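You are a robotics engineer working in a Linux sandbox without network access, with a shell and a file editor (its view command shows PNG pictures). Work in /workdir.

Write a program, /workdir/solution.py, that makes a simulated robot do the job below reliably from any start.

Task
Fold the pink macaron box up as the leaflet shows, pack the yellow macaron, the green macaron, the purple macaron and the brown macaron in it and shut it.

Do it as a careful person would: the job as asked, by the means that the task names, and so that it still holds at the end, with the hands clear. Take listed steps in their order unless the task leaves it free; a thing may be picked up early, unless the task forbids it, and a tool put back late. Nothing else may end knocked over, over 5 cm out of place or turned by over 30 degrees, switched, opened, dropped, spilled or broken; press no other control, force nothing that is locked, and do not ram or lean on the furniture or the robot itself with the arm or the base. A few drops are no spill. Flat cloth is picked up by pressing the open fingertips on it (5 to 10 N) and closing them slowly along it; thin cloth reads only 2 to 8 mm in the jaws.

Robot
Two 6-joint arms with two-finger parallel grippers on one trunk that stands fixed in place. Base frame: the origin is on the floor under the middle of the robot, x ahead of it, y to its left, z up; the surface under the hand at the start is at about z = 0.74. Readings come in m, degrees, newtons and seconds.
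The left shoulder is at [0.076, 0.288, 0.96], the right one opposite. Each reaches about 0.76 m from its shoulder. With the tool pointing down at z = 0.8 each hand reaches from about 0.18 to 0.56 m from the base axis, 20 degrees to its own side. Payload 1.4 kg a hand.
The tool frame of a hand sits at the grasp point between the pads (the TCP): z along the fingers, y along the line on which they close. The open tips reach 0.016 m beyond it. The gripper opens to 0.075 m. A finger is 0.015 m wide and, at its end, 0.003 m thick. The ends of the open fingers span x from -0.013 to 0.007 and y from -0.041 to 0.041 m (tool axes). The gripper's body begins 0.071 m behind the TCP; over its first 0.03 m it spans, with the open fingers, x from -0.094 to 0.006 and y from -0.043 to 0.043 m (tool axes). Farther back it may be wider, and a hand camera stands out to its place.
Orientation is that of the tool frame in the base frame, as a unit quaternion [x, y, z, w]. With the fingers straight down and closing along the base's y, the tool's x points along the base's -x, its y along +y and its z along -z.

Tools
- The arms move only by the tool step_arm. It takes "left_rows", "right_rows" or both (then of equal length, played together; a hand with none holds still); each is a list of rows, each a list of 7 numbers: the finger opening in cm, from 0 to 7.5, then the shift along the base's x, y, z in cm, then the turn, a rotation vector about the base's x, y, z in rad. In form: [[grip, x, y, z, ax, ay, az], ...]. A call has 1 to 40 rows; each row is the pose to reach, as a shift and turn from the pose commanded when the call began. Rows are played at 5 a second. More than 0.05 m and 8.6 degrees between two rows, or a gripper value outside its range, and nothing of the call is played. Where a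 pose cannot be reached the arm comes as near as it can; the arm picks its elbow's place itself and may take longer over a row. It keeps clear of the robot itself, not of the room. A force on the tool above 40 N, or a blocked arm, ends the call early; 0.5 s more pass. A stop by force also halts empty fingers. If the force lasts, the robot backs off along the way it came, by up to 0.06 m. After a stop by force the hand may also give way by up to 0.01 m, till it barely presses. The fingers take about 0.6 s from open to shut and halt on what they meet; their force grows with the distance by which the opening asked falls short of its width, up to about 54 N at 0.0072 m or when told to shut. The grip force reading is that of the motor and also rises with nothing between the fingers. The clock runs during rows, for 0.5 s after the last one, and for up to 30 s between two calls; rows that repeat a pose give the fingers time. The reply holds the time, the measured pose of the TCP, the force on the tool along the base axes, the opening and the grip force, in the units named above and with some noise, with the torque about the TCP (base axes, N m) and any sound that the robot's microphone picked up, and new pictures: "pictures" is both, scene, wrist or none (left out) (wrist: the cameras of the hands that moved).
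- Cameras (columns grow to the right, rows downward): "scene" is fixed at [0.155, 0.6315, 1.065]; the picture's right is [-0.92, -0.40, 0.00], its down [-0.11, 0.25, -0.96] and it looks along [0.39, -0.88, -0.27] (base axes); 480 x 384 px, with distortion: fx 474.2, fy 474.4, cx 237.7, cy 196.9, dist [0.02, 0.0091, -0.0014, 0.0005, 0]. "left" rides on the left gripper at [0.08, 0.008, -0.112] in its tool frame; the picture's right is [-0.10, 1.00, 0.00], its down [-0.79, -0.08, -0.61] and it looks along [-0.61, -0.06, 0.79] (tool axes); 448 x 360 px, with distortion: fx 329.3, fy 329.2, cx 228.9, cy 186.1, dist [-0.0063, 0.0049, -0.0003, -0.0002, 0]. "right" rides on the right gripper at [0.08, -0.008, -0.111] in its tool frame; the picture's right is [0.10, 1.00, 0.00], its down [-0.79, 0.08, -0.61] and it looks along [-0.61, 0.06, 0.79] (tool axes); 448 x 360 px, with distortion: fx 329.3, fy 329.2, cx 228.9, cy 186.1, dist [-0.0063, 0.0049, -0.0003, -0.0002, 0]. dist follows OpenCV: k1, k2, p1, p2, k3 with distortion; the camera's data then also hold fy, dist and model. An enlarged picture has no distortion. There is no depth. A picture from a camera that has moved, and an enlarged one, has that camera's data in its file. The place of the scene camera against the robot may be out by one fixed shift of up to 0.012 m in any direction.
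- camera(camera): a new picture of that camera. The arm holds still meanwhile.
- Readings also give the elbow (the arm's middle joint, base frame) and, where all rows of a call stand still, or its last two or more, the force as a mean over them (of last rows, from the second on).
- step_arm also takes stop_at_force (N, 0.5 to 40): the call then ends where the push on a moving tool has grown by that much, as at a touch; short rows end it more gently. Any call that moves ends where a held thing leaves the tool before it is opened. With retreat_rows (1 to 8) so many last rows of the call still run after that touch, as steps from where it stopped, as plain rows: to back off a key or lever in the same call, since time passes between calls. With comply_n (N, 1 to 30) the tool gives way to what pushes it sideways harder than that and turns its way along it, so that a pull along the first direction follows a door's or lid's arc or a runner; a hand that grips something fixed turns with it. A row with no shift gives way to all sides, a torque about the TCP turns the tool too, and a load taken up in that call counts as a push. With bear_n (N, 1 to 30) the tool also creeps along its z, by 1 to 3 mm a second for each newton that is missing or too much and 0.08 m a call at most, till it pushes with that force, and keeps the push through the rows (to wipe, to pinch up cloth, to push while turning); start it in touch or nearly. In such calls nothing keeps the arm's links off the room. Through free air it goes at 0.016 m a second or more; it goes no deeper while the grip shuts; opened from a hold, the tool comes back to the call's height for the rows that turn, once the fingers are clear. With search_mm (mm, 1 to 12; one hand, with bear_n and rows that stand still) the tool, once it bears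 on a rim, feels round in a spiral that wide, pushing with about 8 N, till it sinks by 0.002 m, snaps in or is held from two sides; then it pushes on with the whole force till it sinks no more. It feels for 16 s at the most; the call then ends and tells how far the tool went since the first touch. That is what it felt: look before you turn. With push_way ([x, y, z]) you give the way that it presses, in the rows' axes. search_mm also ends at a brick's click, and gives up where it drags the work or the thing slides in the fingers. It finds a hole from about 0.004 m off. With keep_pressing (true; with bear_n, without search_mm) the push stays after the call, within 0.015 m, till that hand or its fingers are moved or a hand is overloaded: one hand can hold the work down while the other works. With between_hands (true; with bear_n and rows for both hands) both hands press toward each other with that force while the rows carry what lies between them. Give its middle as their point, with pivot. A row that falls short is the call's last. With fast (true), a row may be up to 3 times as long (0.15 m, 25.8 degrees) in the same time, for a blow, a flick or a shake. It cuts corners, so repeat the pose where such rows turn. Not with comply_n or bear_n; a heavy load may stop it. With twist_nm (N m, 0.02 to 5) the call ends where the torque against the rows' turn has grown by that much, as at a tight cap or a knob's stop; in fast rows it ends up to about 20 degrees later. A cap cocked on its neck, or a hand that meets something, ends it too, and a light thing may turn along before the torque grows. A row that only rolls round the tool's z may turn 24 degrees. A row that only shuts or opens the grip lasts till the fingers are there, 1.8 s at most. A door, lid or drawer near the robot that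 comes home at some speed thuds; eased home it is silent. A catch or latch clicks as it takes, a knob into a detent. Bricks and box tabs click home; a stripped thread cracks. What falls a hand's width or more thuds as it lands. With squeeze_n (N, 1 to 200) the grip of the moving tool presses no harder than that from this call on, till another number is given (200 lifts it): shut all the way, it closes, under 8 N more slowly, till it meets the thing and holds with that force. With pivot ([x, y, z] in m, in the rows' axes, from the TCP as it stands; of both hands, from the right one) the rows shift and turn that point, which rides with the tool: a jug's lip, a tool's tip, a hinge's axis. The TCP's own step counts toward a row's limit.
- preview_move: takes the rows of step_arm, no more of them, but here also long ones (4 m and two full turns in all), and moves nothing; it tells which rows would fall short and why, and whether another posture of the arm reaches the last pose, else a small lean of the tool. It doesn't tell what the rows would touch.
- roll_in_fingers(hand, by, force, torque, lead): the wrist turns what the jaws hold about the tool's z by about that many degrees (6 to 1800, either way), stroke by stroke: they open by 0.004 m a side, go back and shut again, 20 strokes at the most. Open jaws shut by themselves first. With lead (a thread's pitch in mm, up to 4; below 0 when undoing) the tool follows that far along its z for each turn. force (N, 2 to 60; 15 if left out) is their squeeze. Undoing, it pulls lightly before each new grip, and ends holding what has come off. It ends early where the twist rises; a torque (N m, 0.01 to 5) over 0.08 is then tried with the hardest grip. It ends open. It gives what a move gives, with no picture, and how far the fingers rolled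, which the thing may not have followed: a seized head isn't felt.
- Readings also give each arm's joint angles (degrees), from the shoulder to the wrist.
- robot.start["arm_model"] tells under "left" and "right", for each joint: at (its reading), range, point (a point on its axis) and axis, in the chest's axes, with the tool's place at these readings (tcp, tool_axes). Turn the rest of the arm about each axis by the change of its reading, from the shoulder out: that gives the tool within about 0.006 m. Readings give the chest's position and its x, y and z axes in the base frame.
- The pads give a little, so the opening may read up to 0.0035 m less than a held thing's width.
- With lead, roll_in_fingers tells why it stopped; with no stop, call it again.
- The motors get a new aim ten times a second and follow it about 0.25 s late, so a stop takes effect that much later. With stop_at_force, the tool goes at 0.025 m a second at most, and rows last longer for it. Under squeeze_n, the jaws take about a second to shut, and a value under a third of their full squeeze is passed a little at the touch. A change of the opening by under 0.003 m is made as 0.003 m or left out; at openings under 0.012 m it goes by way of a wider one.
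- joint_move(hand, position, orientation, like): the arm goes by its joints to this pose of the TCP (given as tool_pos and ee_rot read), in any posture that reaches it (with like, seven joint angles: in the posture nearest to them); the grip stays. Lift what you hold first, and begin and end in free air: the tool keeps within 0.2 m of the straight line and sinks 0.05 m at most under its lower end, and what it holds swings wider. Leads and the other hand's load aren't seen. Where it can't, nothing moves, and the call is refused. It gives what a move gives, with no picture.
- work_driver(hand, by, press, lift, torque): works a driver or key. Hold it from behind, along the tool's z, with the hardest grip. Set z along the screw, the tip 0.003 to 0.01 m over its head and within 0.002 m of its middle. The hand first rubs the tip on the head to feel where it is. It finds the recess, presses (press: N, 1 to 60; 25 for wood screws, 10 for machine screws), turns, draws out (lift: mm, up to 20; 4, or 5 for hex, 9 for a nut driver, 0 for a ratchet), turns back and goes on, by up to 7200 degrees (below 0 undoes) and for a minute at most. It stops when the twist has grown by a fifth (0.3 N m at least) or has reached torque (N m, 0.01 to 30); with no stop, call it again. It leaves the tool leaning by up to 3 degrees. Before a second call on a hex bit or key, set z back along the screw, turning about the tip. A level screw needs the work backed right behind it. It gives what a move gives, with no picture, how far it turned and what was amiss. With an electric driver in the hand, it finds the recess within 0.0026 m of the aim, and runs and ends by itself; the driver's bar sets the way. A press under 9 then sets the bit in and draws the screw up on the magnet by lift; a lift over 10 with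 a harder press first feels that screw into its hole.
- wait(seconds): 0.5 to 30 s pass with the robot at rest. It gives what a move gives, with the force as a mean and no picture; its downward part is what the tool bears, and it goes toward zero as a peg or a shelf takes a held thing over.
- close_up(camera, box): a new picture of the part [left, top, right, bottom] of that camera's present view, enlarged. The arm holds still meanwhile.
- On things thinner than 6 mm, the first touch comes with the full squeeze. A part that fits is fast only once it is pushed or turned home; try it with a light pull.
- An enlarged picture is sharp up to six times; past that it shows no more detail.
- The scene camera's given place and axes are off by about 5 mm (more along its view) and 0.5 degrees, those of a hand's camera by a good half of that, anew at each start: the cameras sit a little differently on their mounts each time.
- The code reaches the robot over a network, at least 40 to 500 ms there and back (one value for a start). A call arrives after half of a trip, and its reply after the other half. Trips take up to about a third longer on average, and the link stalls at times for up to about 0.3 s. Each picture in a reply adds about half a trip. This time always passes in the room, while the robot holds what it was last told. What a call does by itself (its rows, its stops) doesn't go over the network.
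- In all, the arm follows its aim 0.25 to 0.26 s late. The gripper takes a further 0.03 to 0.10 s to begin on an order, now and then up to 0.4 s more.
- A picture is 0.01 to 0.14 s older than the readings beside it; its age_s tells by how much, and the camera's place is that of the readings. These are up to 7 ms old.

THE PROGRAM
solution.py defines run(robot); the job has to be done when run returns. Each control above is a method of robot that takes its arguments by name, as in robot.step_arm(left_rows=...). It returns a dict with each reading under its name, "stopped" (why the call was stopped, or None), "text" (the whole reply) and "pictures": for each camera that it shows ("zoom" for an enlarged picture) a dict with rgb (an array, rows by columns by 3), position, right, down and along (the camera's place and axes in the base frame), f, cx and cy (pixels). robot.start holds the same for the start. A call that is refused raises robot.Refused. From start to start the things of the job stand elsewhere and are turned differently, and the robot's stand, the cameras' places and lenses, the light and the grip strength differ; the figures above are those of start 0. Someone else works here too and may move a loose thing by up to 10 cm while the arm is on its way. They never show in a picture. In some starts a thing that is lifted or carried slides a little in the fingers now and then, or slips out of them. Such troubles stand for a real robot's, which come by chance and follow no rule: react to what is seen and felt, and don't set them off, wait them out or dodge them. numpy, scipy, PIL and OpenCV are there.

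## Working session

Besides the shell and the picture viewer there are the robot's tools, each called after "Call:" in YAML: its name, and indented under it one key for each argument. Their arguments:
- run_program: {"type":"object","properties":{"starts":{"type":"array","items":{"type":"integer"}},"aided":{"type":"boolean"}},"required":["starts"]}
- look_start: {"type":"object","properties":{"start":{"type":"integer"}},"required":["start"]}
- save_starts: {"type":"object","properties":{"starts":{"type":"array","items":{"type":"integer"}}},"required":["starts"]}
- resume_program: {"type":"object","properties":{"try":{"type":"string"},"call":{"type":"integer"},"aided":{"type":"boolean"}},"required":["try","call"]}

Start 0 reads:
t: 0.0
left_tool_pos: [0.3265, 0.0792, 0.9519]
left_ee_rot: [0.005, 1.0, 0.0, 0.006]
left_force: [0.0, 0.5, -1.0]
left_moment: [0.01, 0.05, -0.04]
left_grip_width: 0.075
left_grasp_force: 0.1
left_joint angles: [35.6, 23.9, 0.0, 81.8, 73.7, 90.4, 35.1]
left_elbow: [0.163, 0.2261, 1.2009]
right_tool_pos: [0.3601, -0.1638, 0.9521]
right_ee_rot: [-0.004, 1.0, 0.004, 0.003]
right_force: [0.2, -0.8, 0.3]
right_moment: [-0.02, -0.01, 0.0]
right_grip_width: 0.075
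right_grasp_force: 0.0
right_joint angles: [21.5, 21.4, 0.0, 85.4, 72.7, 89.6, 21.0]
right_elbow: [0.168, -0.257, 1.206]
chest position: [-0.0001, -0.0002, 0.9598]
chest axes: [[1.0, 0.0, 0.0], [0.0, 1.0, 0.0], [0.0, 0.0, 1.0]]
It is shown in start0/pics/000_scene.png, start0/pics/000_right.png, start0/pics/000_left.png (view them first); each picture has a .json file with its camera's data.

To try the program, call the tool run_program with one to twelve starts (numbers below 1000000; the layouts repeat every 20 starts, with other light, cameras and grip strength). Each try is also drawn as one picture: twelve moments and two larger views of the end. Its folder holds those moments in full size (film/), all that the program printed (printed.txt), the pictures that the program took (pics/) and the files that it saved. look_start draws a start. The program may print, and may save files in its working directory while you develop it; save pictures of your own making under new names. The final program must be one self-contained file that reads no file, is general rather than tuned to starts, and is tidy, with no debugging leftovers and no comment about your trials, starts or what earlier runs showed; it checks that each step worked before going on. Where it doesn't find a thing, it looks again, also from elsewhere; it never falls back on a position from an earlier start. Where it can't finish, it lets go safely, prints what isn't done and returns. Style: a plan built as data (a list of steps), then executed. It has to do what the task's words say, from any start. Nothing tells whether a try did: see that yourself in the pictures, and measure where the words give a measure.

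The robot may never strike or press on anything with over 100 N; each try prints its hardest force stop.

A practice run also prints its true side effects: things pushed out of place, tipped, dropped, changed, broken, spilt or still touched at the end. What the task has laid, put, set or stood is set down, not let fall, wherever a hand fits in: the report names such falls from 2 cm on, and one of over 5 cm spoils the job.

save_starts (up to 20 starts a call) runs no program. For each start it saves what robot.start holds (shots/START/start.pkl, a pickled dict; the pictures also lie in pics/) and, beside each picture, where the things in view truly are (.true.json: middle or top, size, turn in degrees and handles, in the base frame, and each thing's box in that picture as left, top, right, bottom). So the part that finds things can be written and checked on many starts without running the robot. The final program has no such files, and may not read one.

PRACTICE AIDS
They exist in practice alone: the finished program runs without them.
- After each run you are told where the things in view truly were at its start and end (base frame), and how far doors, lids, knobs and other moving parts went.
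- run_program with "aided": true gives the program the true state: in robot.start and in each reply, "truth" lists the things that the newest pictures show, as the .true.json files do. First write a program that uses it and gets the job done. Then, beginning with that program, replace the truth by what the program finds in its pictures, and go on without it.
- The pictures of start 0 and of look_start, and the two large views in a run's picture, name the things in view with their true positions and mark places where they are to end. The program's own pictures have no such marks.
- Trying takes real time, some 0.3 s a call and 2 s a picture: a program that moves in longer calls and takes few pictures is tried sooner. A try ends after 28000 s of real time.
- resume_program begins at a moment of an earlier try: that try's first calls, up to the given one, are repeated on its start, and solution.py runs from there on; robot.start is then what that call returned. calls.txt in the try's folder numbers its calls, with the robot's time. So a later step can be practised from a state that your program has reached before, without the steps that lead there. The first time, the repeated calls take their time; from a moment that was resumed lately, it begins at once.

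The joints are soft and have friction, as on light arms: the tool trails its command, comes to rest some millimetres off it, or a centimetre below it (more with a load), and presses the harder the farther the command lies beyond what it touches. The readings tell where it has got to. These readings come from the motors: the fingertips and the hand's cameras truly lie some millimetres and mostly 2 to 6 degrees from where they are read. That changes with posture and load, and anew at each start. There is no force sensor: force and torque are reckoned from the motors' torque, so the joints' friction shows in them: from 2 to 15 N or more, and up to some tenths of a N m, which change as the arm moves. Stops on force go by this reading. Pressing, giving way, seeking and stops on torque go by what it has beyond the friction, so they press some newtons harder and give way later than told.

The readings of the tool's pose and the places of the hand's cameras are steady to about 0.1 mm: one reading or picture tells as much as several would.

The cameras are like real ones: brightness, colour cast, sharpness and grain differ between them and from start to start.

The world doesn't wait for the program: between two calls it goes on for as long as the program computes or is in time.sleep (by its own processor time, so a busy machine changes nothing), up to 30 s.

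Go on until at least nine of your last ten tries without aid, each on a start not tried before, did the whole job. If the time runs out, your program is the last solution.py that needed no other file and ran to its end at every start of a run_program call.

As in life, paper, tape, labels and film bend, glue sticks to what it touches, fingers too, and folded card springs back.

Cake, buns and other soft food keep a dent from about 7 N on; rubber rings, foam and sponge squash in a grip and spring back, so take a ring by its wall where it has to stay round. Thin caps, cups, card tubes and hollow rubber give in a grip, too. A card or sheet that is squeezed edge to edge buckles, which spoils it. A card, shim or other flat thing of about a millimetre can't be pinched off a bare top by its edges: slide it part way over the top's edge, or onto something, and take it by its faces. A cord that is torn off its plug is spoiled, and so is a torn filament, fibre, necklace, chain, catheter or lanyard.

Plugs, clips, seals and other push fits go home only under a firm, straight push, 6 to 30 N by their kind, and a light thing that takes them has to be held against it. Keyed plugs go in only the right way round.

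```bash
cd /workdir; ls -laR . | head -50; cat start0/pics/*.json; nproc; free -g; python3 -V; pip list 2>/dev/null
```

```text
.:
total 16
drwxr-xr-x  4 agent agent 4096 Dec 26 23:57 .
drwxr-xr-x 22 root  root  4096 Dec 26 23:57 ..
drwxr-xr-x  2 agent agent 4096 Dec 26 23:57 pics
drwxr-xr-x  3 agent agent 4096 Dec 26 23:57 start0

./pics:
total 8
drwxr-xr-x 2 agent agent 4096 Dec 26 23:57 .
drwxr-xr-x 4 agent agent 4096 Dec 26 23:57 ..

./start0:
total 12
drwxr-xr-x 3 agent agent 4096 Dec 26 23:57 .
drwxr-xr-x 4 agent agent 4096 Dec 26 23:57 ..
drwxr-xr-x 2 agent agent 4096 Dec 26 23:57 pics

./start0/pics:
total 728
drwxr-xr-x 2 agent agent   4096 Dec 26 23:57 .
drwxr-xr-x 3 agent agent   4096 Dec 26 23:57 ..
-rw-r--r-- 1 agent agent    278 Jan  1  1970 000_left.json
-rw-r--r-- 1 agent agent 245014 Jan  1  1970 000_left.png
-rw-r--r-- 1 agent agent    279 Jan  1  1970 000_right.json
-rw-r--r-- 1 agent agent 193547 Jan  1  1970 000_right.png
-rw-r--r-- 1 agent agent    271 Jan  1  1970 000_scene.json
-rw-r--r-- 1 agent agent 281981 Jan  1  1970 000_scene.png
{"position": [0.2458, 0.0892, 1.0627], "right": [0.1077, 0.9942, 0.0006], "down": [0.7788, -0.0848, 0.6216], "along": [0.618, -0.0665, -0.7833], "f": 329.3, "cx": 228.9, "cy": 186.1, "fy": 329.2, "dist": [-0.0063, 0.0049, -0.0003, -0.0002, 0], "model": "radial", "age_s": 0.039}{"position": [0.2795, -0.1741, 1.0628], "right": [-0.1044, 0.9945, 0.0086], "down": [0.7829, 0.0769, 0.6175], "along": [0.6134, 0.0712, -0.7866], "f": 329.3, "cx": 228.9, "cy": 186.1, "fy": 329.2, "dist": [-0.0063, 0.0049, -0.0003, -0.0002, 0], "model": "radial", "age_s": 0.025}{"position": [0.155, 0.6315, 1.065], "right": [-0.915, -0.4034, 0.0], "down": [-0.1103, 0.2502, -0.9619], "along": [0.388, -0.8802, -0.2734], "f": 474.2, "cx": 237.7,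 "cy": 196.9, "fy": 474.4, "dist": [0.02, 0.0091, -0.0014, 0.0005, 0], "model": "radial", "age_s": 0.038}2
               total        used        free      shared  buff/cache   available
Mem:               3           0           3           0           0           3
Swap:              0           0           0
Python 3.13.15
```

View /workdir/start0/pics/000_scene.png

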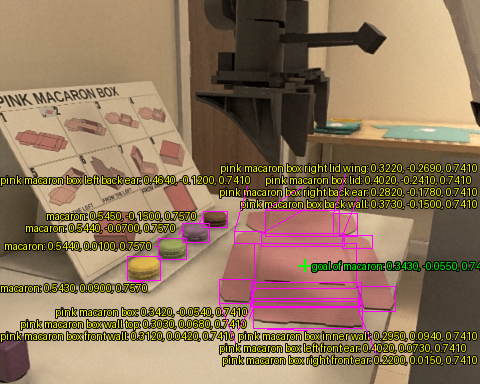

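View /workdir/start0/pics/000_right.png

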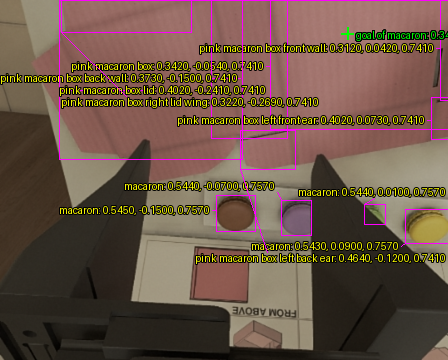

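View /workdir/start0/pics/000_left.png

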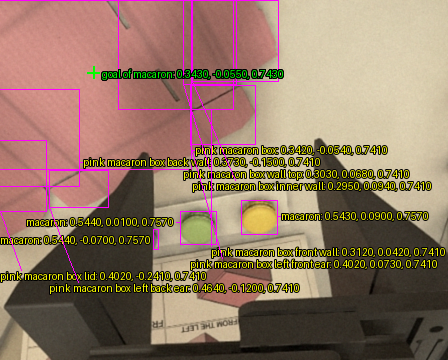

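Call:
save_starts:
  starts: [0,1,2,3,4,5,6,7,8,9,10,11,12,13,14,15,16,17,18,19]

```text
shots/0: start.pkl, pics/000_scene.true.json, pics/000_right.true.json, pics/000_left.true.json
shots/1: start.pkl, pics/000_scene.true.json, pics/000_right.true.json, pics/000_left.true.json
shots/2: start.pkl, pics/000_scene.true.json, pics/000_right.true.json, pics/000_left.true.json
shots/3: start.pkl, pics/000_scene.true.json, pics/000_right.true.json, pics/000_left.true.json
shots/4: start.pkl, pics/000_scene.true.json, pics/000_right.true.json, pics/000_left.true.json
shots/5: start.pkl, pics/000_scene.true.json, pics/000_right.true.json, pics/000_left.true.json
shots/6: start.pkl, pics/000_scene.true.json, pics/000_right.true.json, pics/000_left.true.json
shots/7: start.pkl, pics/000_scene.true.json, pics/000_right.true.json, pics/000_left.true.json
shots/8: start.pkl, pics/000_scene.true.json, pics/000_right.true.json, pics/000_left.true.json
shots/9: start.pkl, pics/000_scene.true.json, pics/000_right.true.json, pics/000_left.true.json
shots/10: start.pkl, pics/000_scene.true.json, pics/000_right.true.json, pics/000_left.true.json
shots/11: start.pkl, pics/000_scene.true.json, pics/000_right.true.json, pics/000_left.true.json
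shots/12: start.pkl, pics/000_scene.true.json, pics/000_right.true.json, pics/000_left.true.json
shots/13: start.pkl, pics/000_scene.true.json, pics/000_right.true.json, pics/000_left.true.json
shots/14: start.pkl, pics/000_scene.true.json, pics/000_right.true.json, pics/000_left.true.json
shots/15: start.pkl, pics/000_scene.true.json, pics/000_right.true.json, pics/000_left.true.json
shots/16: start.pkl, pics/000_scene.true.json, pics/000_right.true.json, pics/000_left.true.json
shots/17: start.pkl, pics/000_scene.true.json, pics/000_right.true.json, pics/000_left.true.json
shots/18: start.pkl, pics/000_scene.true.json, pics/000_right.true.json, pics/000_left.true.json
shots/19: start.pkl, pics/000_scene.true.json, pics/000_right.true.json, pics/000_left.true.json
```

```bash
cd /workdir; ls shots/0 shots/0/pics; cat shots/0/pics/000_scene.true.json; echo; python3 -c "
import pickle,numpy as np
d=pickle.load(open('shots/0/start.pkl','rb'))
for k,v in d.items():
    if k=='pictures':
        for c,p in v.items(): print(c,{a:(b if a!='rgb' else b.shape) for a,b in p.items()})
    else: print(k,v)
"; python3 -c "
import numpy,scipy,cv2,PIL;print(numpy.__version__,scipy.__version__,cv2.__version__,PIL.__version__)
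import matplotlib"
```

```text
shots/0:
pics
start.pkl

shots/0/pics:
000_left.json
000_left.png
000_left.true.json
000_right.json
000_right.png
000_right.true.json
000_scene.json
000_scene.png
000_scene.true.json
{"time_s": 0.0, "things": [{"name": "pink macaron box", "centre": [0.342, -0.054, 0.741], "size": [0.143, 0.153, 0.003], "yaw": -162.0, "tilt": 0, "foot_top_z": [0.74, 0.743], "box": [254, 243, 356, 288]}, {"name": "macaron", "centre": [0.543, 0.09, 0.757], "size": [0.046, 0.046, 0.023], "yaw": 91.0, "tilt": 0, "foot_top_z": [0.746, 0.769], "box": [127, 256, 160, 280]}, {"name": "pink macaron box inside", "top": [0.343, -0.055, 0.743], "size": [0.116, 0.116], "yaw": -162.0}, {"name": "macaron", "centre": [0.544, 0.01, 0.757], "size": [0.046, 0.046, 0.023], "yaw": 131.0, "tilt": 0, "foot_top_z": [0.746, 0.769], "box": [158, 238, 186, 259]}, {"name": "macaron", "centre": [0.544, -0.07, 0.757], "size": [0.046, 0.046, 0.023], "yaw": 171.0, "tilt": 0, "foot_top_z": [0.746, 0.769], "box": [182, 223, 209, 242]}, {"name": "macaron", "centre": [0.545, -0.15, 0.757], "size": [0.046, 0.046, 0.023], "yaw": -149.0, "tilt": 0, "foot_top_z": [0.746, 0.769], "box": [203, 211, 227, 227]}, {"name": "pink macaron box back wall", "centre": [0.373, -0.15, 0.741], "moves": "turns", "axis": [-0.95, -0.3, 0.0], "pivot": [0.366, -0.127, 0.741], "now": -0.0, "shut_open": [90.0, 0.0], "box": [261, 233, 344, 246]}, {"name": "pink macaron box wall top", "centre": [0.303, 0.068, 0.741], "moves": "turns", "axis": [0.95, 0.3, 0.0], "pivot": [0.305, 0.065, 0.741], "now": -0.0, "shut_open": [90.0, 0.0], "box": [253, 298, 359, 307]}, {"name": "pink macaron box inner wall", "centre": [0.295, 0.094, 0.741], "handles": [[0.29, 0.109, 0.741]], "moves": "turns", "axis": [0.95, 0.3, 0.0], "pivot": [0.302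, 0.072, 0.741], "now": 0.0, "shut_open": [90.0, 0.0], "box": [253, 301, 362, 328]}, {"name": "pink macaron box front wall", "centre": [0.312, 0.042, 0.741], "moves": "turns", "axis": [0.95, 0.3, 0.0], "pivot": [0.319, 0.019, 0.741], "now": -0.0, "shut_open": [90.0, 0.0], "box": [251, 282, 361, 306]}, {"name": "pink macaron box left front ear", "centre": [0.402, 0.073, 0.741], "handles": [[0.386, 0.092, 0.741]], "moves": "turns", "axis": [0.95, 0.3, 0.0], "pivot": [0.412, 0.045, 0.741], "now": -0.0, "shut_open": [90.0, 0.0], "box": [219, 279, 252, 303]}, {"name": "pink macaron box right back ear", "centre": [0.282, -0.178, 0.741], "handles": [[0.292, -0.196, 0.741]], "moves": "turns", "axis": [-0.95, -0.3, 0.0], "pivot": [0.273, -0.153, 0.741], "now": 0.0, "shut_open": [90.0, 0.0], "box": [342, 235, 372, 248]}, {"name": "pink macaron box lid", "centre": [0.402, -0.241, 0.741], "moves": "turns", "axis": [-0.95, -0.3, 0.0], "pivot": [0.38, -0.172, 0.741], "now": 0.0, "shut_open": [90.0, 0.0], "box": [265, 210, 339, 236]}, {"name": "pink macaron box right lid wing", "centre": [0.322, -0.269, 0.741], "handles": [[0.312, -0.284, 0.741]], "moves": "turns", "axis": [-0.3, 0.95, 0.0], "pivot": [0.338, -0.261, 0.741], "now": 0.0, "shut_open": [90.0, 0.0], "box": [333, 213, 357, 236]}, {"name": "pink macaron box left back ear", "centre": [0.464, -0.12, 0.741], "handles": [[0.461, -0.142, 0.741]], "moves": "turns", "axis": [-0.95, -0.3, 0.0], "pivot": [0.456, -0.094, 0.741], "now": 0.0, "shut_open": [90.0, 0.0], "box": [234, 231, 261, 243]}, {"name": "pink macaron box right front ear", "centre": [0.22, 0.015, 0.741], "handles": [[0.217, 0.038, 0.741]], "moves": "turns", "axis": [0.95, 0.3, 0.0], "pivot": [0.229, -0.013, 0.741], "now": -0.0, "shut_open": [90.0, 0.0], "box": [358, 286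, 395, 311]}]}
stopped None
text t: 0.0
left_tool_pos: [0.3265, 0.0792, 0.9519]
left_ee_rot: [0.005, 1.0, 0.0, 0.006]
left_force: [0.0, 0.5, -1.0]
left_moment: [0.01, 0.05, -0.04]
left_grip_width: 0.075
left_grasp_force: 0.1
left_joint angles: [35.6, 23.9, 0.0, 81.8, 73.7, 90.4, 35.1]
left_elbow: [0.163, 0.2261, 1.2009]
right_tool_pos: [0.3601, -0.1638, 0.9521]
right_ee_rot: [-0.004, 1.0, 0.004, 0.003]
right_force: [0.2, -0.8, 0.3]
right_moment: [-0.02, -0.01, 0.0]
right_grip_width: 0.075
right_grasp_force: 0.0
right_joint angles: [21.5, 21.4, 0.0, 85.4, 72.7, 89.6, 21.0]
right_elbow: [0.168, -0.257, 1.206]
chest position: [-0.0001, -0.0002, 0.9598]
chest axes: [[1.0, 0.0, 0.0], [0.0, 1.0, 0.0], [0.0, 0.0, 1.0]]
t 0.0
left_tool_pos [0.3265, 0.0792, 0.9519]
left_ee_rot [0.005, 1.0, 0.0, 0.006]
left_force [0.0, 0.5, -1.0]
left_moment [0.01, 0.05, -0.04]
left_grip_width 0.075
left_grasp_force 0.1
left_joint angles [35.6, 23.9, 0.0, 81.8, 73.7, 90.4, 35.1]
left_elbow [0.163, 0.2261, 1.2009]
right_tool_pos [0.3601, -0.1638, 0.9521]
right_ee_rot [-0.004, 1.0, 0.004, 0.003]
right_force [0.2, -0.8, 0.3]
right_moment [-0.02, -0.01, 0.0]
right_grip_width 0.075
right_grasp_force 0.0
right_joint angles [21.5, 21.4, 0.0, 85.4, 72.7, 89.6, 21.0]
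right_elbow [0.168, -0.257, 1.206]
chest position [-0.0001, -0.0002, 0.9598]
chest axes [[1.0, 0.0, 0.0], [0.0, 1.0, 0.0], [0.0, 0.0, 1.0]]
scene {'position': array([0.155 , 0.6315, 1.065 ]), 'right': array([-0.915 , -0.4034,  0.    ]), 'down': array([-0.1103,  0.2502, -0.9619]), 'along': array([ 0.388 , -0.8802, -0.2734]), 'f': 474.2, 'cx': 237.7, 'cy': 196.9, 'fy': 474.4, 'dist': array([ 0.02  ,  0.0091, -0.0014,  0.0005,  0.    ]), 'model': 'radial', 'age_s': 0.038, 'rgb': (384, 480, 3)}
right {'position': array([ 0.2795, -0.1741,  1.0628]), 'right': array([-0.1044,  0.9945,  0.0086]), 'down': array([0.7829, 0.0769, 0.6175]), 'along': array([ 0.6134,  0.0712, -0.7866]), 'f': 329.3, 'cx': 228.9, 'cy': 186.1, 'fy': 329.2, 'dist': array([-0.0063,  0.0049, -0.0003, -0.0002,  0.    ]), 'model': 'radial', 'age_s': 0.025, 'rgb': (360, 448, 3)}
left {'position': array([0.2458, 0.0892, 1.0627]), 'right': array([1.077e-01, 9.942e-01, 6.000e-04]), 'down': array([ 0.7788, -0.0848,  0.6216]), 'along': array([ 0.618 , -0.0665, -0.7833]), 'f': 329.3, 'cx': 228.9, 'cy': 186.1, 'fy': 329.2, 'dist': array([-0.0063,  0.0049, -0.0003, -0.0002,  0.    ]), 'model': 'radial', 'age_s': 0.039, 'rgb': (360, 448, 3)}
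arm_model {'left': {'at': [35.64, 23.88, 0.0, 81.85, 73.68, 90.38, 35.09], 'range': [[-148.0, 173.0], [-88.0, 118.0], [0.0, 0.0], [2.0, 175.0], [-88.0, 88.0], [2.0, 178.0], [-118.0, 118.0]], 'point': [[0.06, 0.3, -0.0409], [0.0762, 0.2883, 0.0], [0.0762, 0.2883, 0.0], [0.1631, 0.226, 0.2414], [0.368, 0.0792, 0.2327], [0.4007, 0.0557, 0.1591], [0.369, 0.0787, 0.1234]], 'axis': [[0.0, 0.0, -1.0], [0.5827, 0.8127, 0.0], [0.0, 0.0, 0.0], [0.5827, 0.8127, 0.0], [0.5827, 0.8127, 0.0], [0.8127, -0.5826, 0.0102], [-0.0121, 0.0006, 0.9999]], 'slides': [False, False, False, False, False, False, False], 'tcp': [0.3266, 0.0791, -0.0081], 'tool_axes': [[-0.9999, 0.0096, -0.0121], [0.0096, 1.0, -0.0004], [0.0121, -0.0006, -0.9999]]}, 'right': {'at': [21.5, 21.36, 0.0, 85.4, 72.72, 89.62, 21.04], 'range': [[-148.0, 173.0], [-88.0, 118.0], [0.0, 0.0], [2.0, 175.0], [-88.0, 88.0], [2.0, 178.0], [-118.0, 118.0]], 'point': [[0.06, -0.3, -0.0409], [0.0786, -0.2926, 0.0], [0.0786, -0.2926, 0.0], [0.1681, -0.2574, 0.2459], [0.4025, -0.1651, 0.2326], [0.4398, -0.1504, 0.159], [0.4033, -0.1646, 0.1233]], 'axis': [[0.0, 0.0, 1.0], [-0.3664, 0.9304, 0.0], [0.0, 0.0, 0.0], [-0.3664, 0.9304, 0.0], [-0.3664, 0.9304, 0.0], [-0.9304, -0.3664, -0.0089], [0.0059, 0.0094, -0.9999]], 'slides': [False, False, False, False, False, False, False], 'tcp': [0.3601, -0.1637, -0.0079], 'tool_axes': [[-1.0, -0.0079, -0.0059], [-0.008, 0.9999, 0.0093], [0.0059, 0.0094, -0.9999]]}}
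2.3.5 1.16.1 4.12.0 12.3.0Traceback (most recent call last):
  File "<string>", line 3, in <module>
    import matplotlib
ModuleNotFoundError: No module named 'matplotlib'
```

```bash
cd /workdir; cat > /tmp/a.py <<'E'
import pickle,json,numpy as np,cv2
ims={c:[] for c in('scene','left','right')}
for s in range(20):
    d=pickle.load(open(f'shots/{s}/start.pkl','rb'))
    T={}
    for c in ims:
        ims[c].append(d['pictures'][c]['rgb'])
        for t in json.load(open(f'shots/{s}/pics/000_{c}.true.json'))['things']:
            T[t['name']+(str(t['centre']) if 'box' not in t['name'] else '')]=t
    b=[v for k,v in T.items() if k.endswith('box')]
    print(s,[(x['name'],x['centre'],x['size'],x['yaw']) for x in b],[(t.get('centre'),t['size']) for k,t in T.items() if 'box' not in k], d['left_tool_pos'],d['right_tool_pos'],d['pictures']['scene']['position'], [t['size'] for k,t in T.items() if 'inside' in k])
for c in ims:
    g=np.vstack([np.hstack(ims[c][i*5:i*5+5]) for i in range(4)])
    cv2.imwrite(f'/tmp/grid_{c}.png',g[...,::-1])
E
python3 /tmp/a.py
```

```text
0 [('pink macaron box', [0.342, -0.054, 0.741], [0.143, 0.153, 0.003], -162.0)] [([0.543, 0.09, 0.757], [0.046, 0.046, 0.023]), ([0.544, 0.01, 0.757], [0.046, 0.046, 0.023]), ([0.544, -0.07, 0.757], [0.046, 0.046, 0.023]), ([0.545, -0.15, 0.757], [0.046, 0.046, 0.023])] [0.3265, 0.0792, 0.9519] [0.3601, -0.1638, 0.9521] [0.155  0.6315 1.065 ] [[0.116, 0.116]]
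1 [('pink macaron box', [0.269, -0.062, 0.741], [0.143, 0.153, 0.003], 170.0)] [([0.442, 0.027, 0.757], [0.046, 0.046, 0.023]), ([0.444, -0.053, 0.757], [0.046, 0.046, 0.023]), ([0.445, -0.133, 0.757], [0.046, 0.046, 0.023]), ([0.446, -0.213, 0.757], [0.046, 0.046, 0.023])] [0.3268, 0.0742, 0.9518] [0.3226, -0.2278, 0.9982] [0.1011 0.5824 1.1177] [[0.116, 0.116]]
2 [('pink macaron box', [0.332, -0.008, 0.741], [0.143, 0.153, 0.003], -173.0)] [([0.535, 0.101, 0.757], [0.046, 0.046, 0.023]), ([0.537, 0.021, 0.757], [0.046, 0.046, 0.023]), ([0.538, -0.059, 0.757], [0.046, 0.046, 0.023]), ([0.54, -0.139, 0.757], [0.046, 0.046, 0.023])] [0.2598, 0.0904, 1.0086] [0.3066, -0.1291, 0.9521] [0.1275 0.6295 1.1574] [[0.116, 0.116]]
3 [('pink macaron box', [0.322, 0.075, 0.741], [0.143, 0.153, 0.003], 157.0)] [([0.539, 0.169, 0.757], [0.046, 0.046, 0.023]), ([0.539, 0.089, 0.757], [0.046, 0.046, 0.023]), ([0.538, 0.009, 0.757], [0.046, 0.046, 0.023]), ([0.538, -0.071, 0.757], [0.046, 0.046, 0.023])] [0.33, 0.2209, 0.9514] [0.2674, -0.0676, 0.9837] [-0.0785 -0.9435  1.3418] [[0.116, 0.116]]
4 [('pink macaron box', [0.355, 0.013, 0.741], [0.143, 0.153, 0.003], 162.0)] [([0.546, 0.011, 0.757], [0.046, 0.046, 0.023]), ([0.545, 0.091, 0.757], [0.046, 0.046, 0.023]), ([0.544, 0.171, 0.757], [0.046, 0.046, 0.023]), ([0.543, 0.251, 0.757], [0.046, 0.046, 0.023])] [0.3413, 0.1989, 0.9516] [0.3172, -0.1046, 0.9787] [ 0.0386 -0.6734  1.231 ] [[0.116, 0.116]]
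5 [('pink macaron box', [0.318, 0.009, 0.741], [0.143, 0.153, 0.003], -174.0)] [([0.544, 0.131, 0.757], [0.046, 0.046, 0.023]), ([0.539, 0.052, 0.757], [0.046, 0.046, 0.023]), ([0.535, -0.028, 0.757], [0.046, 0.046, 0.023]), ([0.53, -0.108, 0.757], [0.046, 0.046, 0.023])] [0.257, 0.0907, 0.9983] [0.3141, -0.1067, 0.9524] [0.0702 0.6703 1.0312] [[0.116, 0.116]]
6 [('pink macaron box', [0.337, -0.035, 0.741], [0.143, 0.153, 0.003], 162.0)] [([0.545, 0.12, 0.757], [0.046, 0.046, 0.023]), ([0.545, 0.04, 0.757], [0.046, 0.046, 0.023]), ([0.545, -0.04, 0.757], [0.046, 0.046, 0.023]), ([0.545, -0.12, 0.757], [0.046, 0.046, 0.023])] [0.3207, 0.0937, 0.952] [0.292, -0.1635, 0.9974] [0.2017 0.666  1.1705] [[0.116, 0.116]]
7 [('pink macaron box', [0.323, 0.026, 0.741], [0.143, 0.153, 0.003], -178.0)] [([0.492, 0.042, 0.757], [0.046, 0.046, 0.023]), ([0.487, -0.038, 0.757], [0.046, 0.046, 0.023]), ([0.481, -0.118, 0.757], [0.046, 0.046, 0.023]), ([0.476, -0.198, 0.757], [0.046, 0.046, 0.023]), ([0.28, 0.295, 0.745], [0.05, 0.05, 0.01]), ([0.375, 0.295, 0.747], [0.048, 0.048, 0.015])] [0.3127, 0.1177, 0.9868] [0.2458, -0.4764, 0.9954] [-0.1295  1.2489  1.5245] [[0.116, 0.116]]
8 [('pink macaron box', [0.381, 0.069, 0.741], [0.143, 0.153, 0.003], 146.0)] [([0.595, 0.12, 0.757], [0.046, 0.046, 0.023]), ([0.595, 0.04, 0.757], [0.046, 0.046, 0.023]), ([0.595, -0.04, 0.757], [0.046, 0.046, 0.023]), ([0.595, -0.12, 0.757], [0.046, 0.046, 0.023])] [0.3118, 0.1199, 0.9786] [0.268, -0.4475, 0.9819] [ 0.1218 -0.869   1.0847] [[0.116, 0.116]]
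9 [('pink macaron box', [0.317, -0.06, 0.741], [0.143, 0.153, 0.003], 179.0)] [([0.495, 0.09, 0.757], [0.046, 0.046, 0.023]), ([0.495, 0.01, 0.757], [0.046, 0.046, 0.023]), ([0.495, -0.07, 0.757], [0.046, 0.046, 0.023]), ([0.496, -0.15, 0.757], [0.046, 0.046, 0.023])] [0.3171, 0.1076, 0.9519] [0.2989, -0.1495, 0.9895] [ 0.0118 -0.8384  1.1157] [[0.116, 0.116]]
10 [('pink macaron box', [0.357, -0.044, 0.741], [0.143, 0.153, 0.003], 167.0)] [([0.544, 0.15, 0.757], [0.046, 0.046, 0.023]), ([0.543, 0.071, 0.757], [0.046, 0.046, 0.023]), ([0.542, -0.009, 0.757], [0.046, 0.046, 0.023]), ([0.54, -0.089, 0.757], [0.046, 0.046, 0.023])] [0.3139, 0.1187, 0.9518] [0.3135, -0.1168, 0.9522] [ 0.2143 -0.8506  1.0933] [[0.116, 0.116]]
11 [('pink macaron box', [0.261, -0.013, 0.741], [0.143, 0.153, 0.003], -173.0)] [([0.489, 0.117, 0.757], [0.046, 0.046, 0.023]), ([0.491, 0.037, 0.757], [0.046, 0.046, 0.023]), ([0.492, -0.043, 0.757], [0.046, 0.046, 0.023]), ([0.493, -0.123, 0.757], [0.046, 0.046, 0.023]), ([0.491, -0.003, 0.743], [0.32, 0.07, 0.006])] [0.3136, 0.1154, 0.952] [0.3494, -0.1847, 0.9516] [-0.0601 -0.771   1.1156] []
12 [('pink macaron box', [0.391, 0.002, 0.741], [0.143, 0.153, 0.003], 163.0)] [([0.586, 0.148, 0.757], [0.046, 0.046, 0.023]), ([0.588, 0.068, 0.757], [0.046, 0.046, 0.023]), ([0.59, -0.012, 0.757], [0.046, 0.046, 0.023]), ([0.591, -0.092, 0.757], [0.046, 0.046, 0.023])] [0.3089, 0.1267, 0.952] [0.3157, -0.1099, 0.9524] [0.0812 0.6713 1.1455] [[0.116, 0.116]]
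13 [('pink macaron box', [0.274, 0.037, 0.741], [0.143, 0.153, 0.003], 159.0)] [([0.495, 0.194, 0.757], [0.046, 0.046, 0.023]), ([0.493, 0.114, 0.757], [0.046, 0.046, 0.023]), ([0.49, 0.034, 0.757], [0.046, 0.046, 0.023]), ([0.488, -0.046, 0.757], [0.046, 0.046, 0.023])] [0.2815, 0.1802, 1.0031] [0.2697, -0.0499, 0.952] [ 0.0467 -0.7047  1.2018] [[0.116, 0.116]]
14 [('pink macaron box', [0.384, 0.032, 0.741], [0.143, 0.153, 0.003], -162.0)] [([0.595, 0.07, 0.757], [0.046, 0.046, 0.023]), ([0.595, -0.01, 0.757], [0.046, 0.046, 0.023]), ([0.595, -0.09, 0.757], [0.046, 0.046, 0.023]), ([0.595, -0.17, 0.757], [0.046, 0.046, 0.023]), ([0.38, 0.345, 0.745], [0.05, 0.05, 0.01])] [0.3092, 0.127, 0.9517] [0.2535, -0.4657, 0.9856] [ 0.0678 -0.882   1.0773] [[0.116, 0.116]]
15 [('pink macaron box', [0.303, 0.136, 0.741], [0.143, 0.153, 0.003], -175.0)] [([0.488, 0.111, 0.757], [0.046, 0.046, 0.023]), ([0.484, 0.031, 0.757], [0.046, 0.046, 0.023]), ([0.479, -0.049, 0.757], [0.046, 0.046, 0.023]), ([0.475, -0.129, 0.757], [0.046, 0.046, 0.023]), ([0.375, 0.395, 0.747], [0.048, 0.048, 0.015]), ([0.28, 0.395, 0.745], [0.05, 0.05, 0.01]), ([0.47, 0.395, 0.767], [0.028, 0.028, 0.054])] [0.3254, 0.227, 0.9516] [0.3544, -0.4891, 0.9523] [-0.05    1.0636  1.2028] [[0.116, 0.116]]
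16 [('pink macaron box', [0.229, 0.154, 0.741], [0.143, 0.153, 0.003], -175.0)] [([0.444, 0.177, 0.757], [0.046, 0.046, 0.023]), ([0.439, 0.097, 0.757], [0.046, 0.046, 0.023]), ([0.434, 0.018, 0.757], [0.046, 0.046, 0.023]), ([0.428, -0.062, 0.757], [0.046, 0.046, 0.023]), ([0.436, 0.057, 0.743], [0.32, 0.07, 0.006]), ([0.42, 0.445, 0.767], [0.028, 0.028, 0.054]), ([0.325, 0.445, 0.747], [0.048, 0.048, 0.015]), ([0.23, 0.445, 0.745], [0.05, 0.05, 0.01])] [0.3286, 0.2223, 0.9887] [0.291, -0.4086, 0.9767] [-0.0067  1.1314  1.1051] []
17 [('pink macaron box', [0.297, 0.052, 0.741], [0.143, 0.153, 0.003], 170.0)] [([0.491, 0.051, 0.757], [0.046, 0.046, 0.023]), ([0.487, -0.029, 0.757], [0.046, 0.046, 0.023]), ([0.483, -0.109, 0.757], [0.046, 0.046, 0.023]), ([0.479, -0.189, 0.757], [0.046, 0.046, 0.023])] [0.2657, 0.0628, 0.9835] [0.3058, -0.1346, 0.9895] [0.0994 0.6775 1.1969] [[0.116, 0.116]]
18 [('pink macaron box', [0.273, 0.04, 0.741], [0.143, 0.153, 0.003], -178.0)] [([0.491, 0.175, 0.757], [0.046, 0.046, 0.023]), ([0.489, 0.095, 0.757], [0.046, 0.046, 0.023]), ([0.486, 0.015, 0.757], [0.046, 0.046, 0.023]), ([0.483, -0.064, 0.757], [0.046, 0.046, 0.023]), ([0.487, 0.055, 0.743], [0.32, 0.07, 0.006]), ([0.375, 0.445, 0.747], [0.048, 0.048, 0.015])] [0.2958, 0.1558, 0.9969] [0.3516, -0.4883, 0.9507] [-0.0176 -0.8992  1.2118] [[0.116, 0.116]]
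19 [('pink macaron box', [0.273, 0.046, 0.741], [0.143, 0.153, 0.003], 157.0)] [([0.495, 0.17, 0.757], [0.046, 0.046, 0.023]), ([0.495, 0.09, 0.757], [0.046, 0.046, 0.023]), ([0.495, 0.01, 0.757], [0.046, 0.046, 0.023]), ([0.495, -0.07, 0.757], [0.046, 0.046, 0.023])] [0.3376, 0.2089, 0.9518] [0.3151, -0.1109, 0.9524] [0.2145 0.7714 1.0402] [[0.116, 0.116]]
```

View /tmp/grid_scene.png

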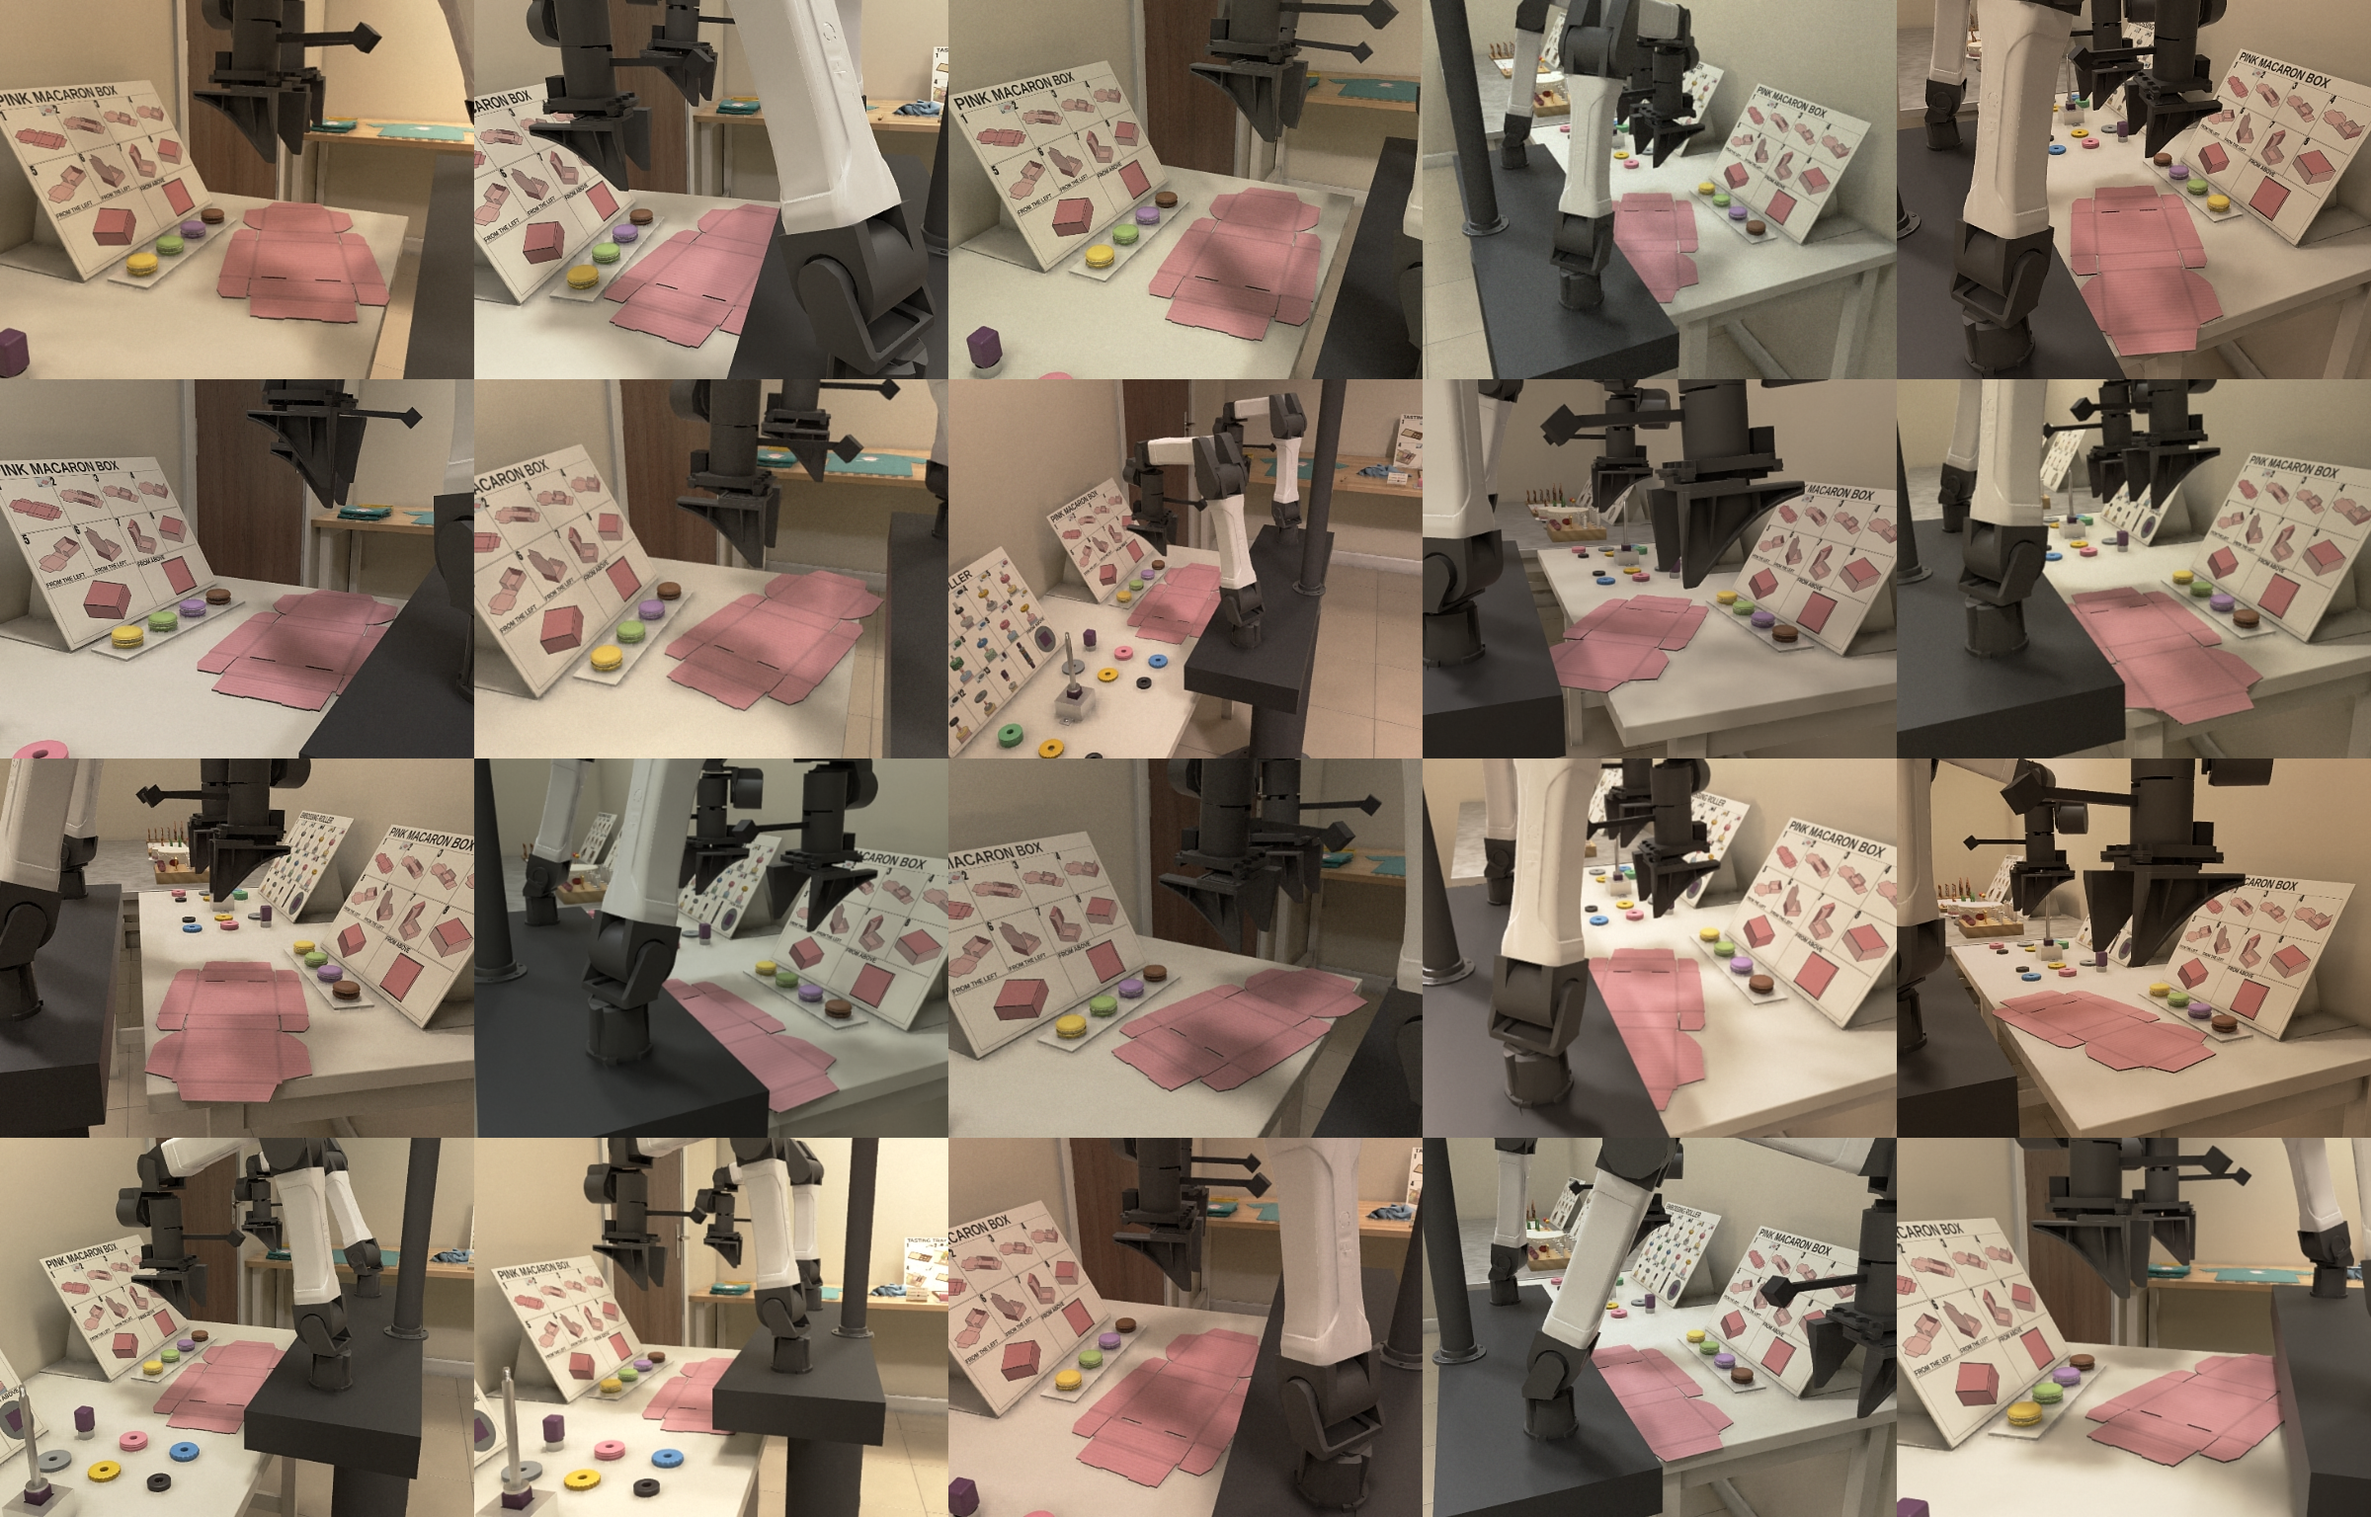

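```bash
cd /workdir; cat > solution.py <<'E'
import numpy as np, cv2, pickle
def run(robot):
    print(robot.start.get('truth'))
    for i,b in enumerate([[0,70,130,174],[80,70,210,174],[0,130,130,234],[80,120,210,224],[60,170,220,298],[0,60,260,290],[200,190,420,350]]):
        r=robot.close_up(camera='scene',box=b)
        cv2.imwrite(f'z{i}.png',r['pictures']['zoom']['rgb'][...,::-1])
        print(r['text'], r['pictures']['zoom']['rgb'].shape, {k:v for k,v in r['pictures']['zoom'].items() if k!='rgb'})
E
```

```text
(no output)
```

Call:
run_program:
  starts: [2]
  aided: true

```text
start 2: the program ran to its end; ended at 2 s after 7 calls; force stops 0; side effects: none; picture: runs/002_start2/film.png
truly, at the start (base frame, m): pink macaron box middle [0.332, -0.008, 0.741], turned -173.0 degrees; macaron middle [0.535, 0.101, 0.757], turned 91.0 degrees; pink macaron box inside top [0.332, -0.009, 0.743], turned -173.0 degrees; macaron middle [0.537, 0.021, 0.757], turned 131.0 degrees; macaron middle [0.538, -0.059, 0.757], turned 171.0 degrees; macaron middle [0.54, -0.139, 0.757], turned -149.0 degrees; pink macaron box back wall middle [0.343, -0.108, 0.741], turned to -0.0 degrees (shut 90.0, open 0.0); pink macaron box right back ear middle [0.249, -0.118, 0.741], turned to 0.0 degrees (shut 90.0, open 0.0); pink macaron box lid middle [0.355, -0.203, 0.741], turned to 0.0 degrees (shut 90.0, open 0.0); pink macaron box right lid wing middle [0.27, -0.216, 0.741], turned to 0.0 degrees (shut 90.0, open 0.0); pink macaron box right side middle [0.237, -0.019, 0.741], turned to -0.0 degrees (shut 90.0, open 0.0); pink macaron box left back ear middle [0.438, -0.096, 0.741], turned to 0.0 degrees (shut 90.0, open 0.0); pink macaron box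 left lid wing middle [0.44, -0.196, 0.741], turned to 0.0 degrees (shut 90.0, open 0.0); pink macaron box right front ear middle [0.225, 0.083, 0.741], turned to -0.0 degrees (shut 90.0, open 0.0); pink macaron box left side middle [0.427, 0.003, 0.741], turned to -0.0 degrees (shut 90.0, open 0.0); pink macaron box front wall middle [0.32, 0.092, 0.741], turned to -0.0 degrees (shut 90.0, open 0.0)
truly, at the end (base frame, m): pink macaron box middle [0.332, -0.008, 0.741], turned -173.0 degrees; macaron middle [0.535, 0.101, 0.757], turned 91.0 degrees; pink macaron box inside top [0.332, -0.009, 0.743], turned -173.0 degrees; macaron middle [0.537, 0.021, 0.757], turned 131.0 degrees; macaron middle [0.538, -0.059, 0.757], turned 171.0 degrees; macaron middle [0.54, -0.139, 0.757], turned -149.0 degrees; pink macaron box back wall middle [0.343, -0.108, 0.741], turned to -0.0 degrees (shut 90.0, open 0.0); pink macaron box right back ear middle [0.249, -0.118, 0.741], turned to 0.0 degrees (shut 90.0, open 0.0); pink macaron box lid middle [0.355, -0.203, 0.741], turned to 0.0 degrees (shut 90.0, open 0.0); pink macaron box right lid wing middle [0.27, -0.216, 0.741], turned to 0.0 degrees (shut 90.0, open 0.0); pink macaron box right side middle [0.237, -0.019, 0.741], turned to -0.0 degrees (shut 90.0, open 0.0); pink macaron box left back ear middle [0.438, -0.096, 0.741], turned to 0.0 degrees (shut 90.0, open 0.0); pink macaron box left lid wing middle [0.44, -0.196, 0.741], turned to 0.0 degrees (shut 90.0, open 0.0); pink macaron box right front ear middle [0.225, 0.083, 0.741], turned to -0.0 degrees (shut 90.0, open 0.0); pink macaron box left side middle [0.427, 0.003, 0.741], turned to -0.0 degrees (shut 90.0, open 0.0); pink macaron box front wall middle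 [0.32, 0.092, 0.741], turned to -0.0 degrees (shut 90.0, open 0.0)
truly, parts that move: pink macaron box back wall turns from 90 (shut) to 0 (open) degrees: -0 at the start, -0 to -0 on the way, -0 at the end; pink macaron box right back ear turns from 90 (shut) to 0 (open) degrees: 0 at the start, 0 to 0 on the way, 0 at the end; pink macaron box lid turns from 90 (shut) to 0 (open) degrees: 0 at the start, 0 to 0 on the way, 0 at the end; pink macaron box right lid wing turns from 90 (shut) to 0 (open) degrees: 0 at the start, 0 to 0 on the way, 0 at the end; pink macaron box right side turns from 90 (shut) to 0 (open) degrees: -0 at the start, -0 to -0 on the way, -0 at the end; pink macaron box left back ear turns from 90 (shut) to 0 (open) degrees: 0 at the start, 0 to 0 on the way, 0 at the end; pink macaron box left lid wing turns from 90 (shut) to 0 (open) degrees: 0 at the start, 0 to 0 on the way, 0 at the end; pink macaron box right front ear turns from 90 (shut) to 0 (open) degrees: -0 at the start, -0 to -0 on the way, -0 at the end
[0.228, 0.054, 0.741], 'now': -0.0, 'shut_open': [90.0, 0.0]}, {'name': 'pink macaron box left side', 'centre': [0.427, 0.003, 0.741], 'moves': 'turns', 'axis': [0.12, -0.99, 0.0], 'pivot': [0.403, 0.0, 0.741], 'now': -0.0, 'shut_open': [90.0, 0.0]}, {'name': 'pink macaron box front wall', 'centre': [0.32, 0.092, 0.741], 'moves': 'turns', 'axis': [0.99, 0.12, 0.0], 'pivot': [0.323, 0.068, 0.741], 'now': -0.0, 'shut_open': [90.0, 0.0]}]
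3.70 times; it has an f, cx and cy of its own (384, 480, 3) {'position': array([0.1275, 0.6295, 1.1574]), 'right': array([-0.897 , -0.4421,  0.    ]), 'down': array([-0.1809,  0.3671, -0.9124]), 'along': array([ 0.4033, -0.8184, -0.4092]), 'f': 1745.7, 'cx': 876.5, 'cy': 467.7, 'age_s': 0.027}
3.70 times; it has an f, cx and cy of its own (384, 480, 3) {'position': array([0.1275, 0.6295, 1.1574]), 'right': array([-0.897 , -0.4421,  0.    ]), 'down': array([-0.1809,  0.3671, -0.9124]), 'along': array([ 0.4033, -0.8184, -0.4092]), 'f': 1743.8, 'cx': 582.1, 'cy': 468.1, 'age_s': 0.028}
3.70 times; it has an f, cx and cy of its own (384, 480, 3) {'position': array([0.1275, 0.6295, 1.1574]), 'right': array([-0.897 , -0.4421,  0.    ]), 'down': array([-0.1809,  0.3671, -0.9124]), 'along': array([ 0.4033, -0.8184, -0.4092]), 'f': 1744.3, 'cx': 876.5, 'cy': 246.6, 'age_s': 0.049}
3.70 times; it has an f, cx and cy of its own (384, 480, 3) {'position': array([0.1275, 0.6295, 1.1574]), 'right': array([-0.897 , -0.4421,  0.    ]), 'down': array([-0.1809,  0.3671, -0.9124]), 'along': array([ 0.4033, -0.8184, -0.4092]), 'f': 1743.0, 'cx': 582.1, 'cy': 283.6, 'age_s': 0.03}
3.00 times; it has an f, cx and cy of its own (384, 480, 3) {'position': array([0.1275, 0.6295, 1.1574]), 'right': array([-0.897 , -0.4421,  0.    ]), 'down': array([-0.1809,  0.3671, -0.9124]), 'along': array([ 0.4033, -0.8184, -0.4092]), 'f': 1415.5, 'cx': 532.6, 'cy': 80.6, 'age_s': 0.045}
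1.67 times; it has an f, cx and cy of its own (384, 480, 3) {'position': array([0.1275, 0.6295, 1.1574]), 'right': array([-0.897 , -0.4421,  0.    ]), 'down': array([-0.1809,  0.3671, -0.9124]), 'along': array([ 0.4033, -0.8184, -0.4092]), 'f': 789.0, 'cx': 410.1, 'cy': 228.1, 'age_s': 0.022}
2.19 times; it has an f, cx and cy of its own (384, 480, 3) {'position': array([0.1275, 0.6295, 1.1574]), 'right': array([-0.897 , -0.4421,  0.    ]), 'down': array([-0.1809,  0.3671, -0.9124]), 'along': array([ 0.4033, -0.8184, -0.4092]), 'f': 1032.1, 'cx': 82.4, 'cy': 32.1, 'age_s': 0.023}
```

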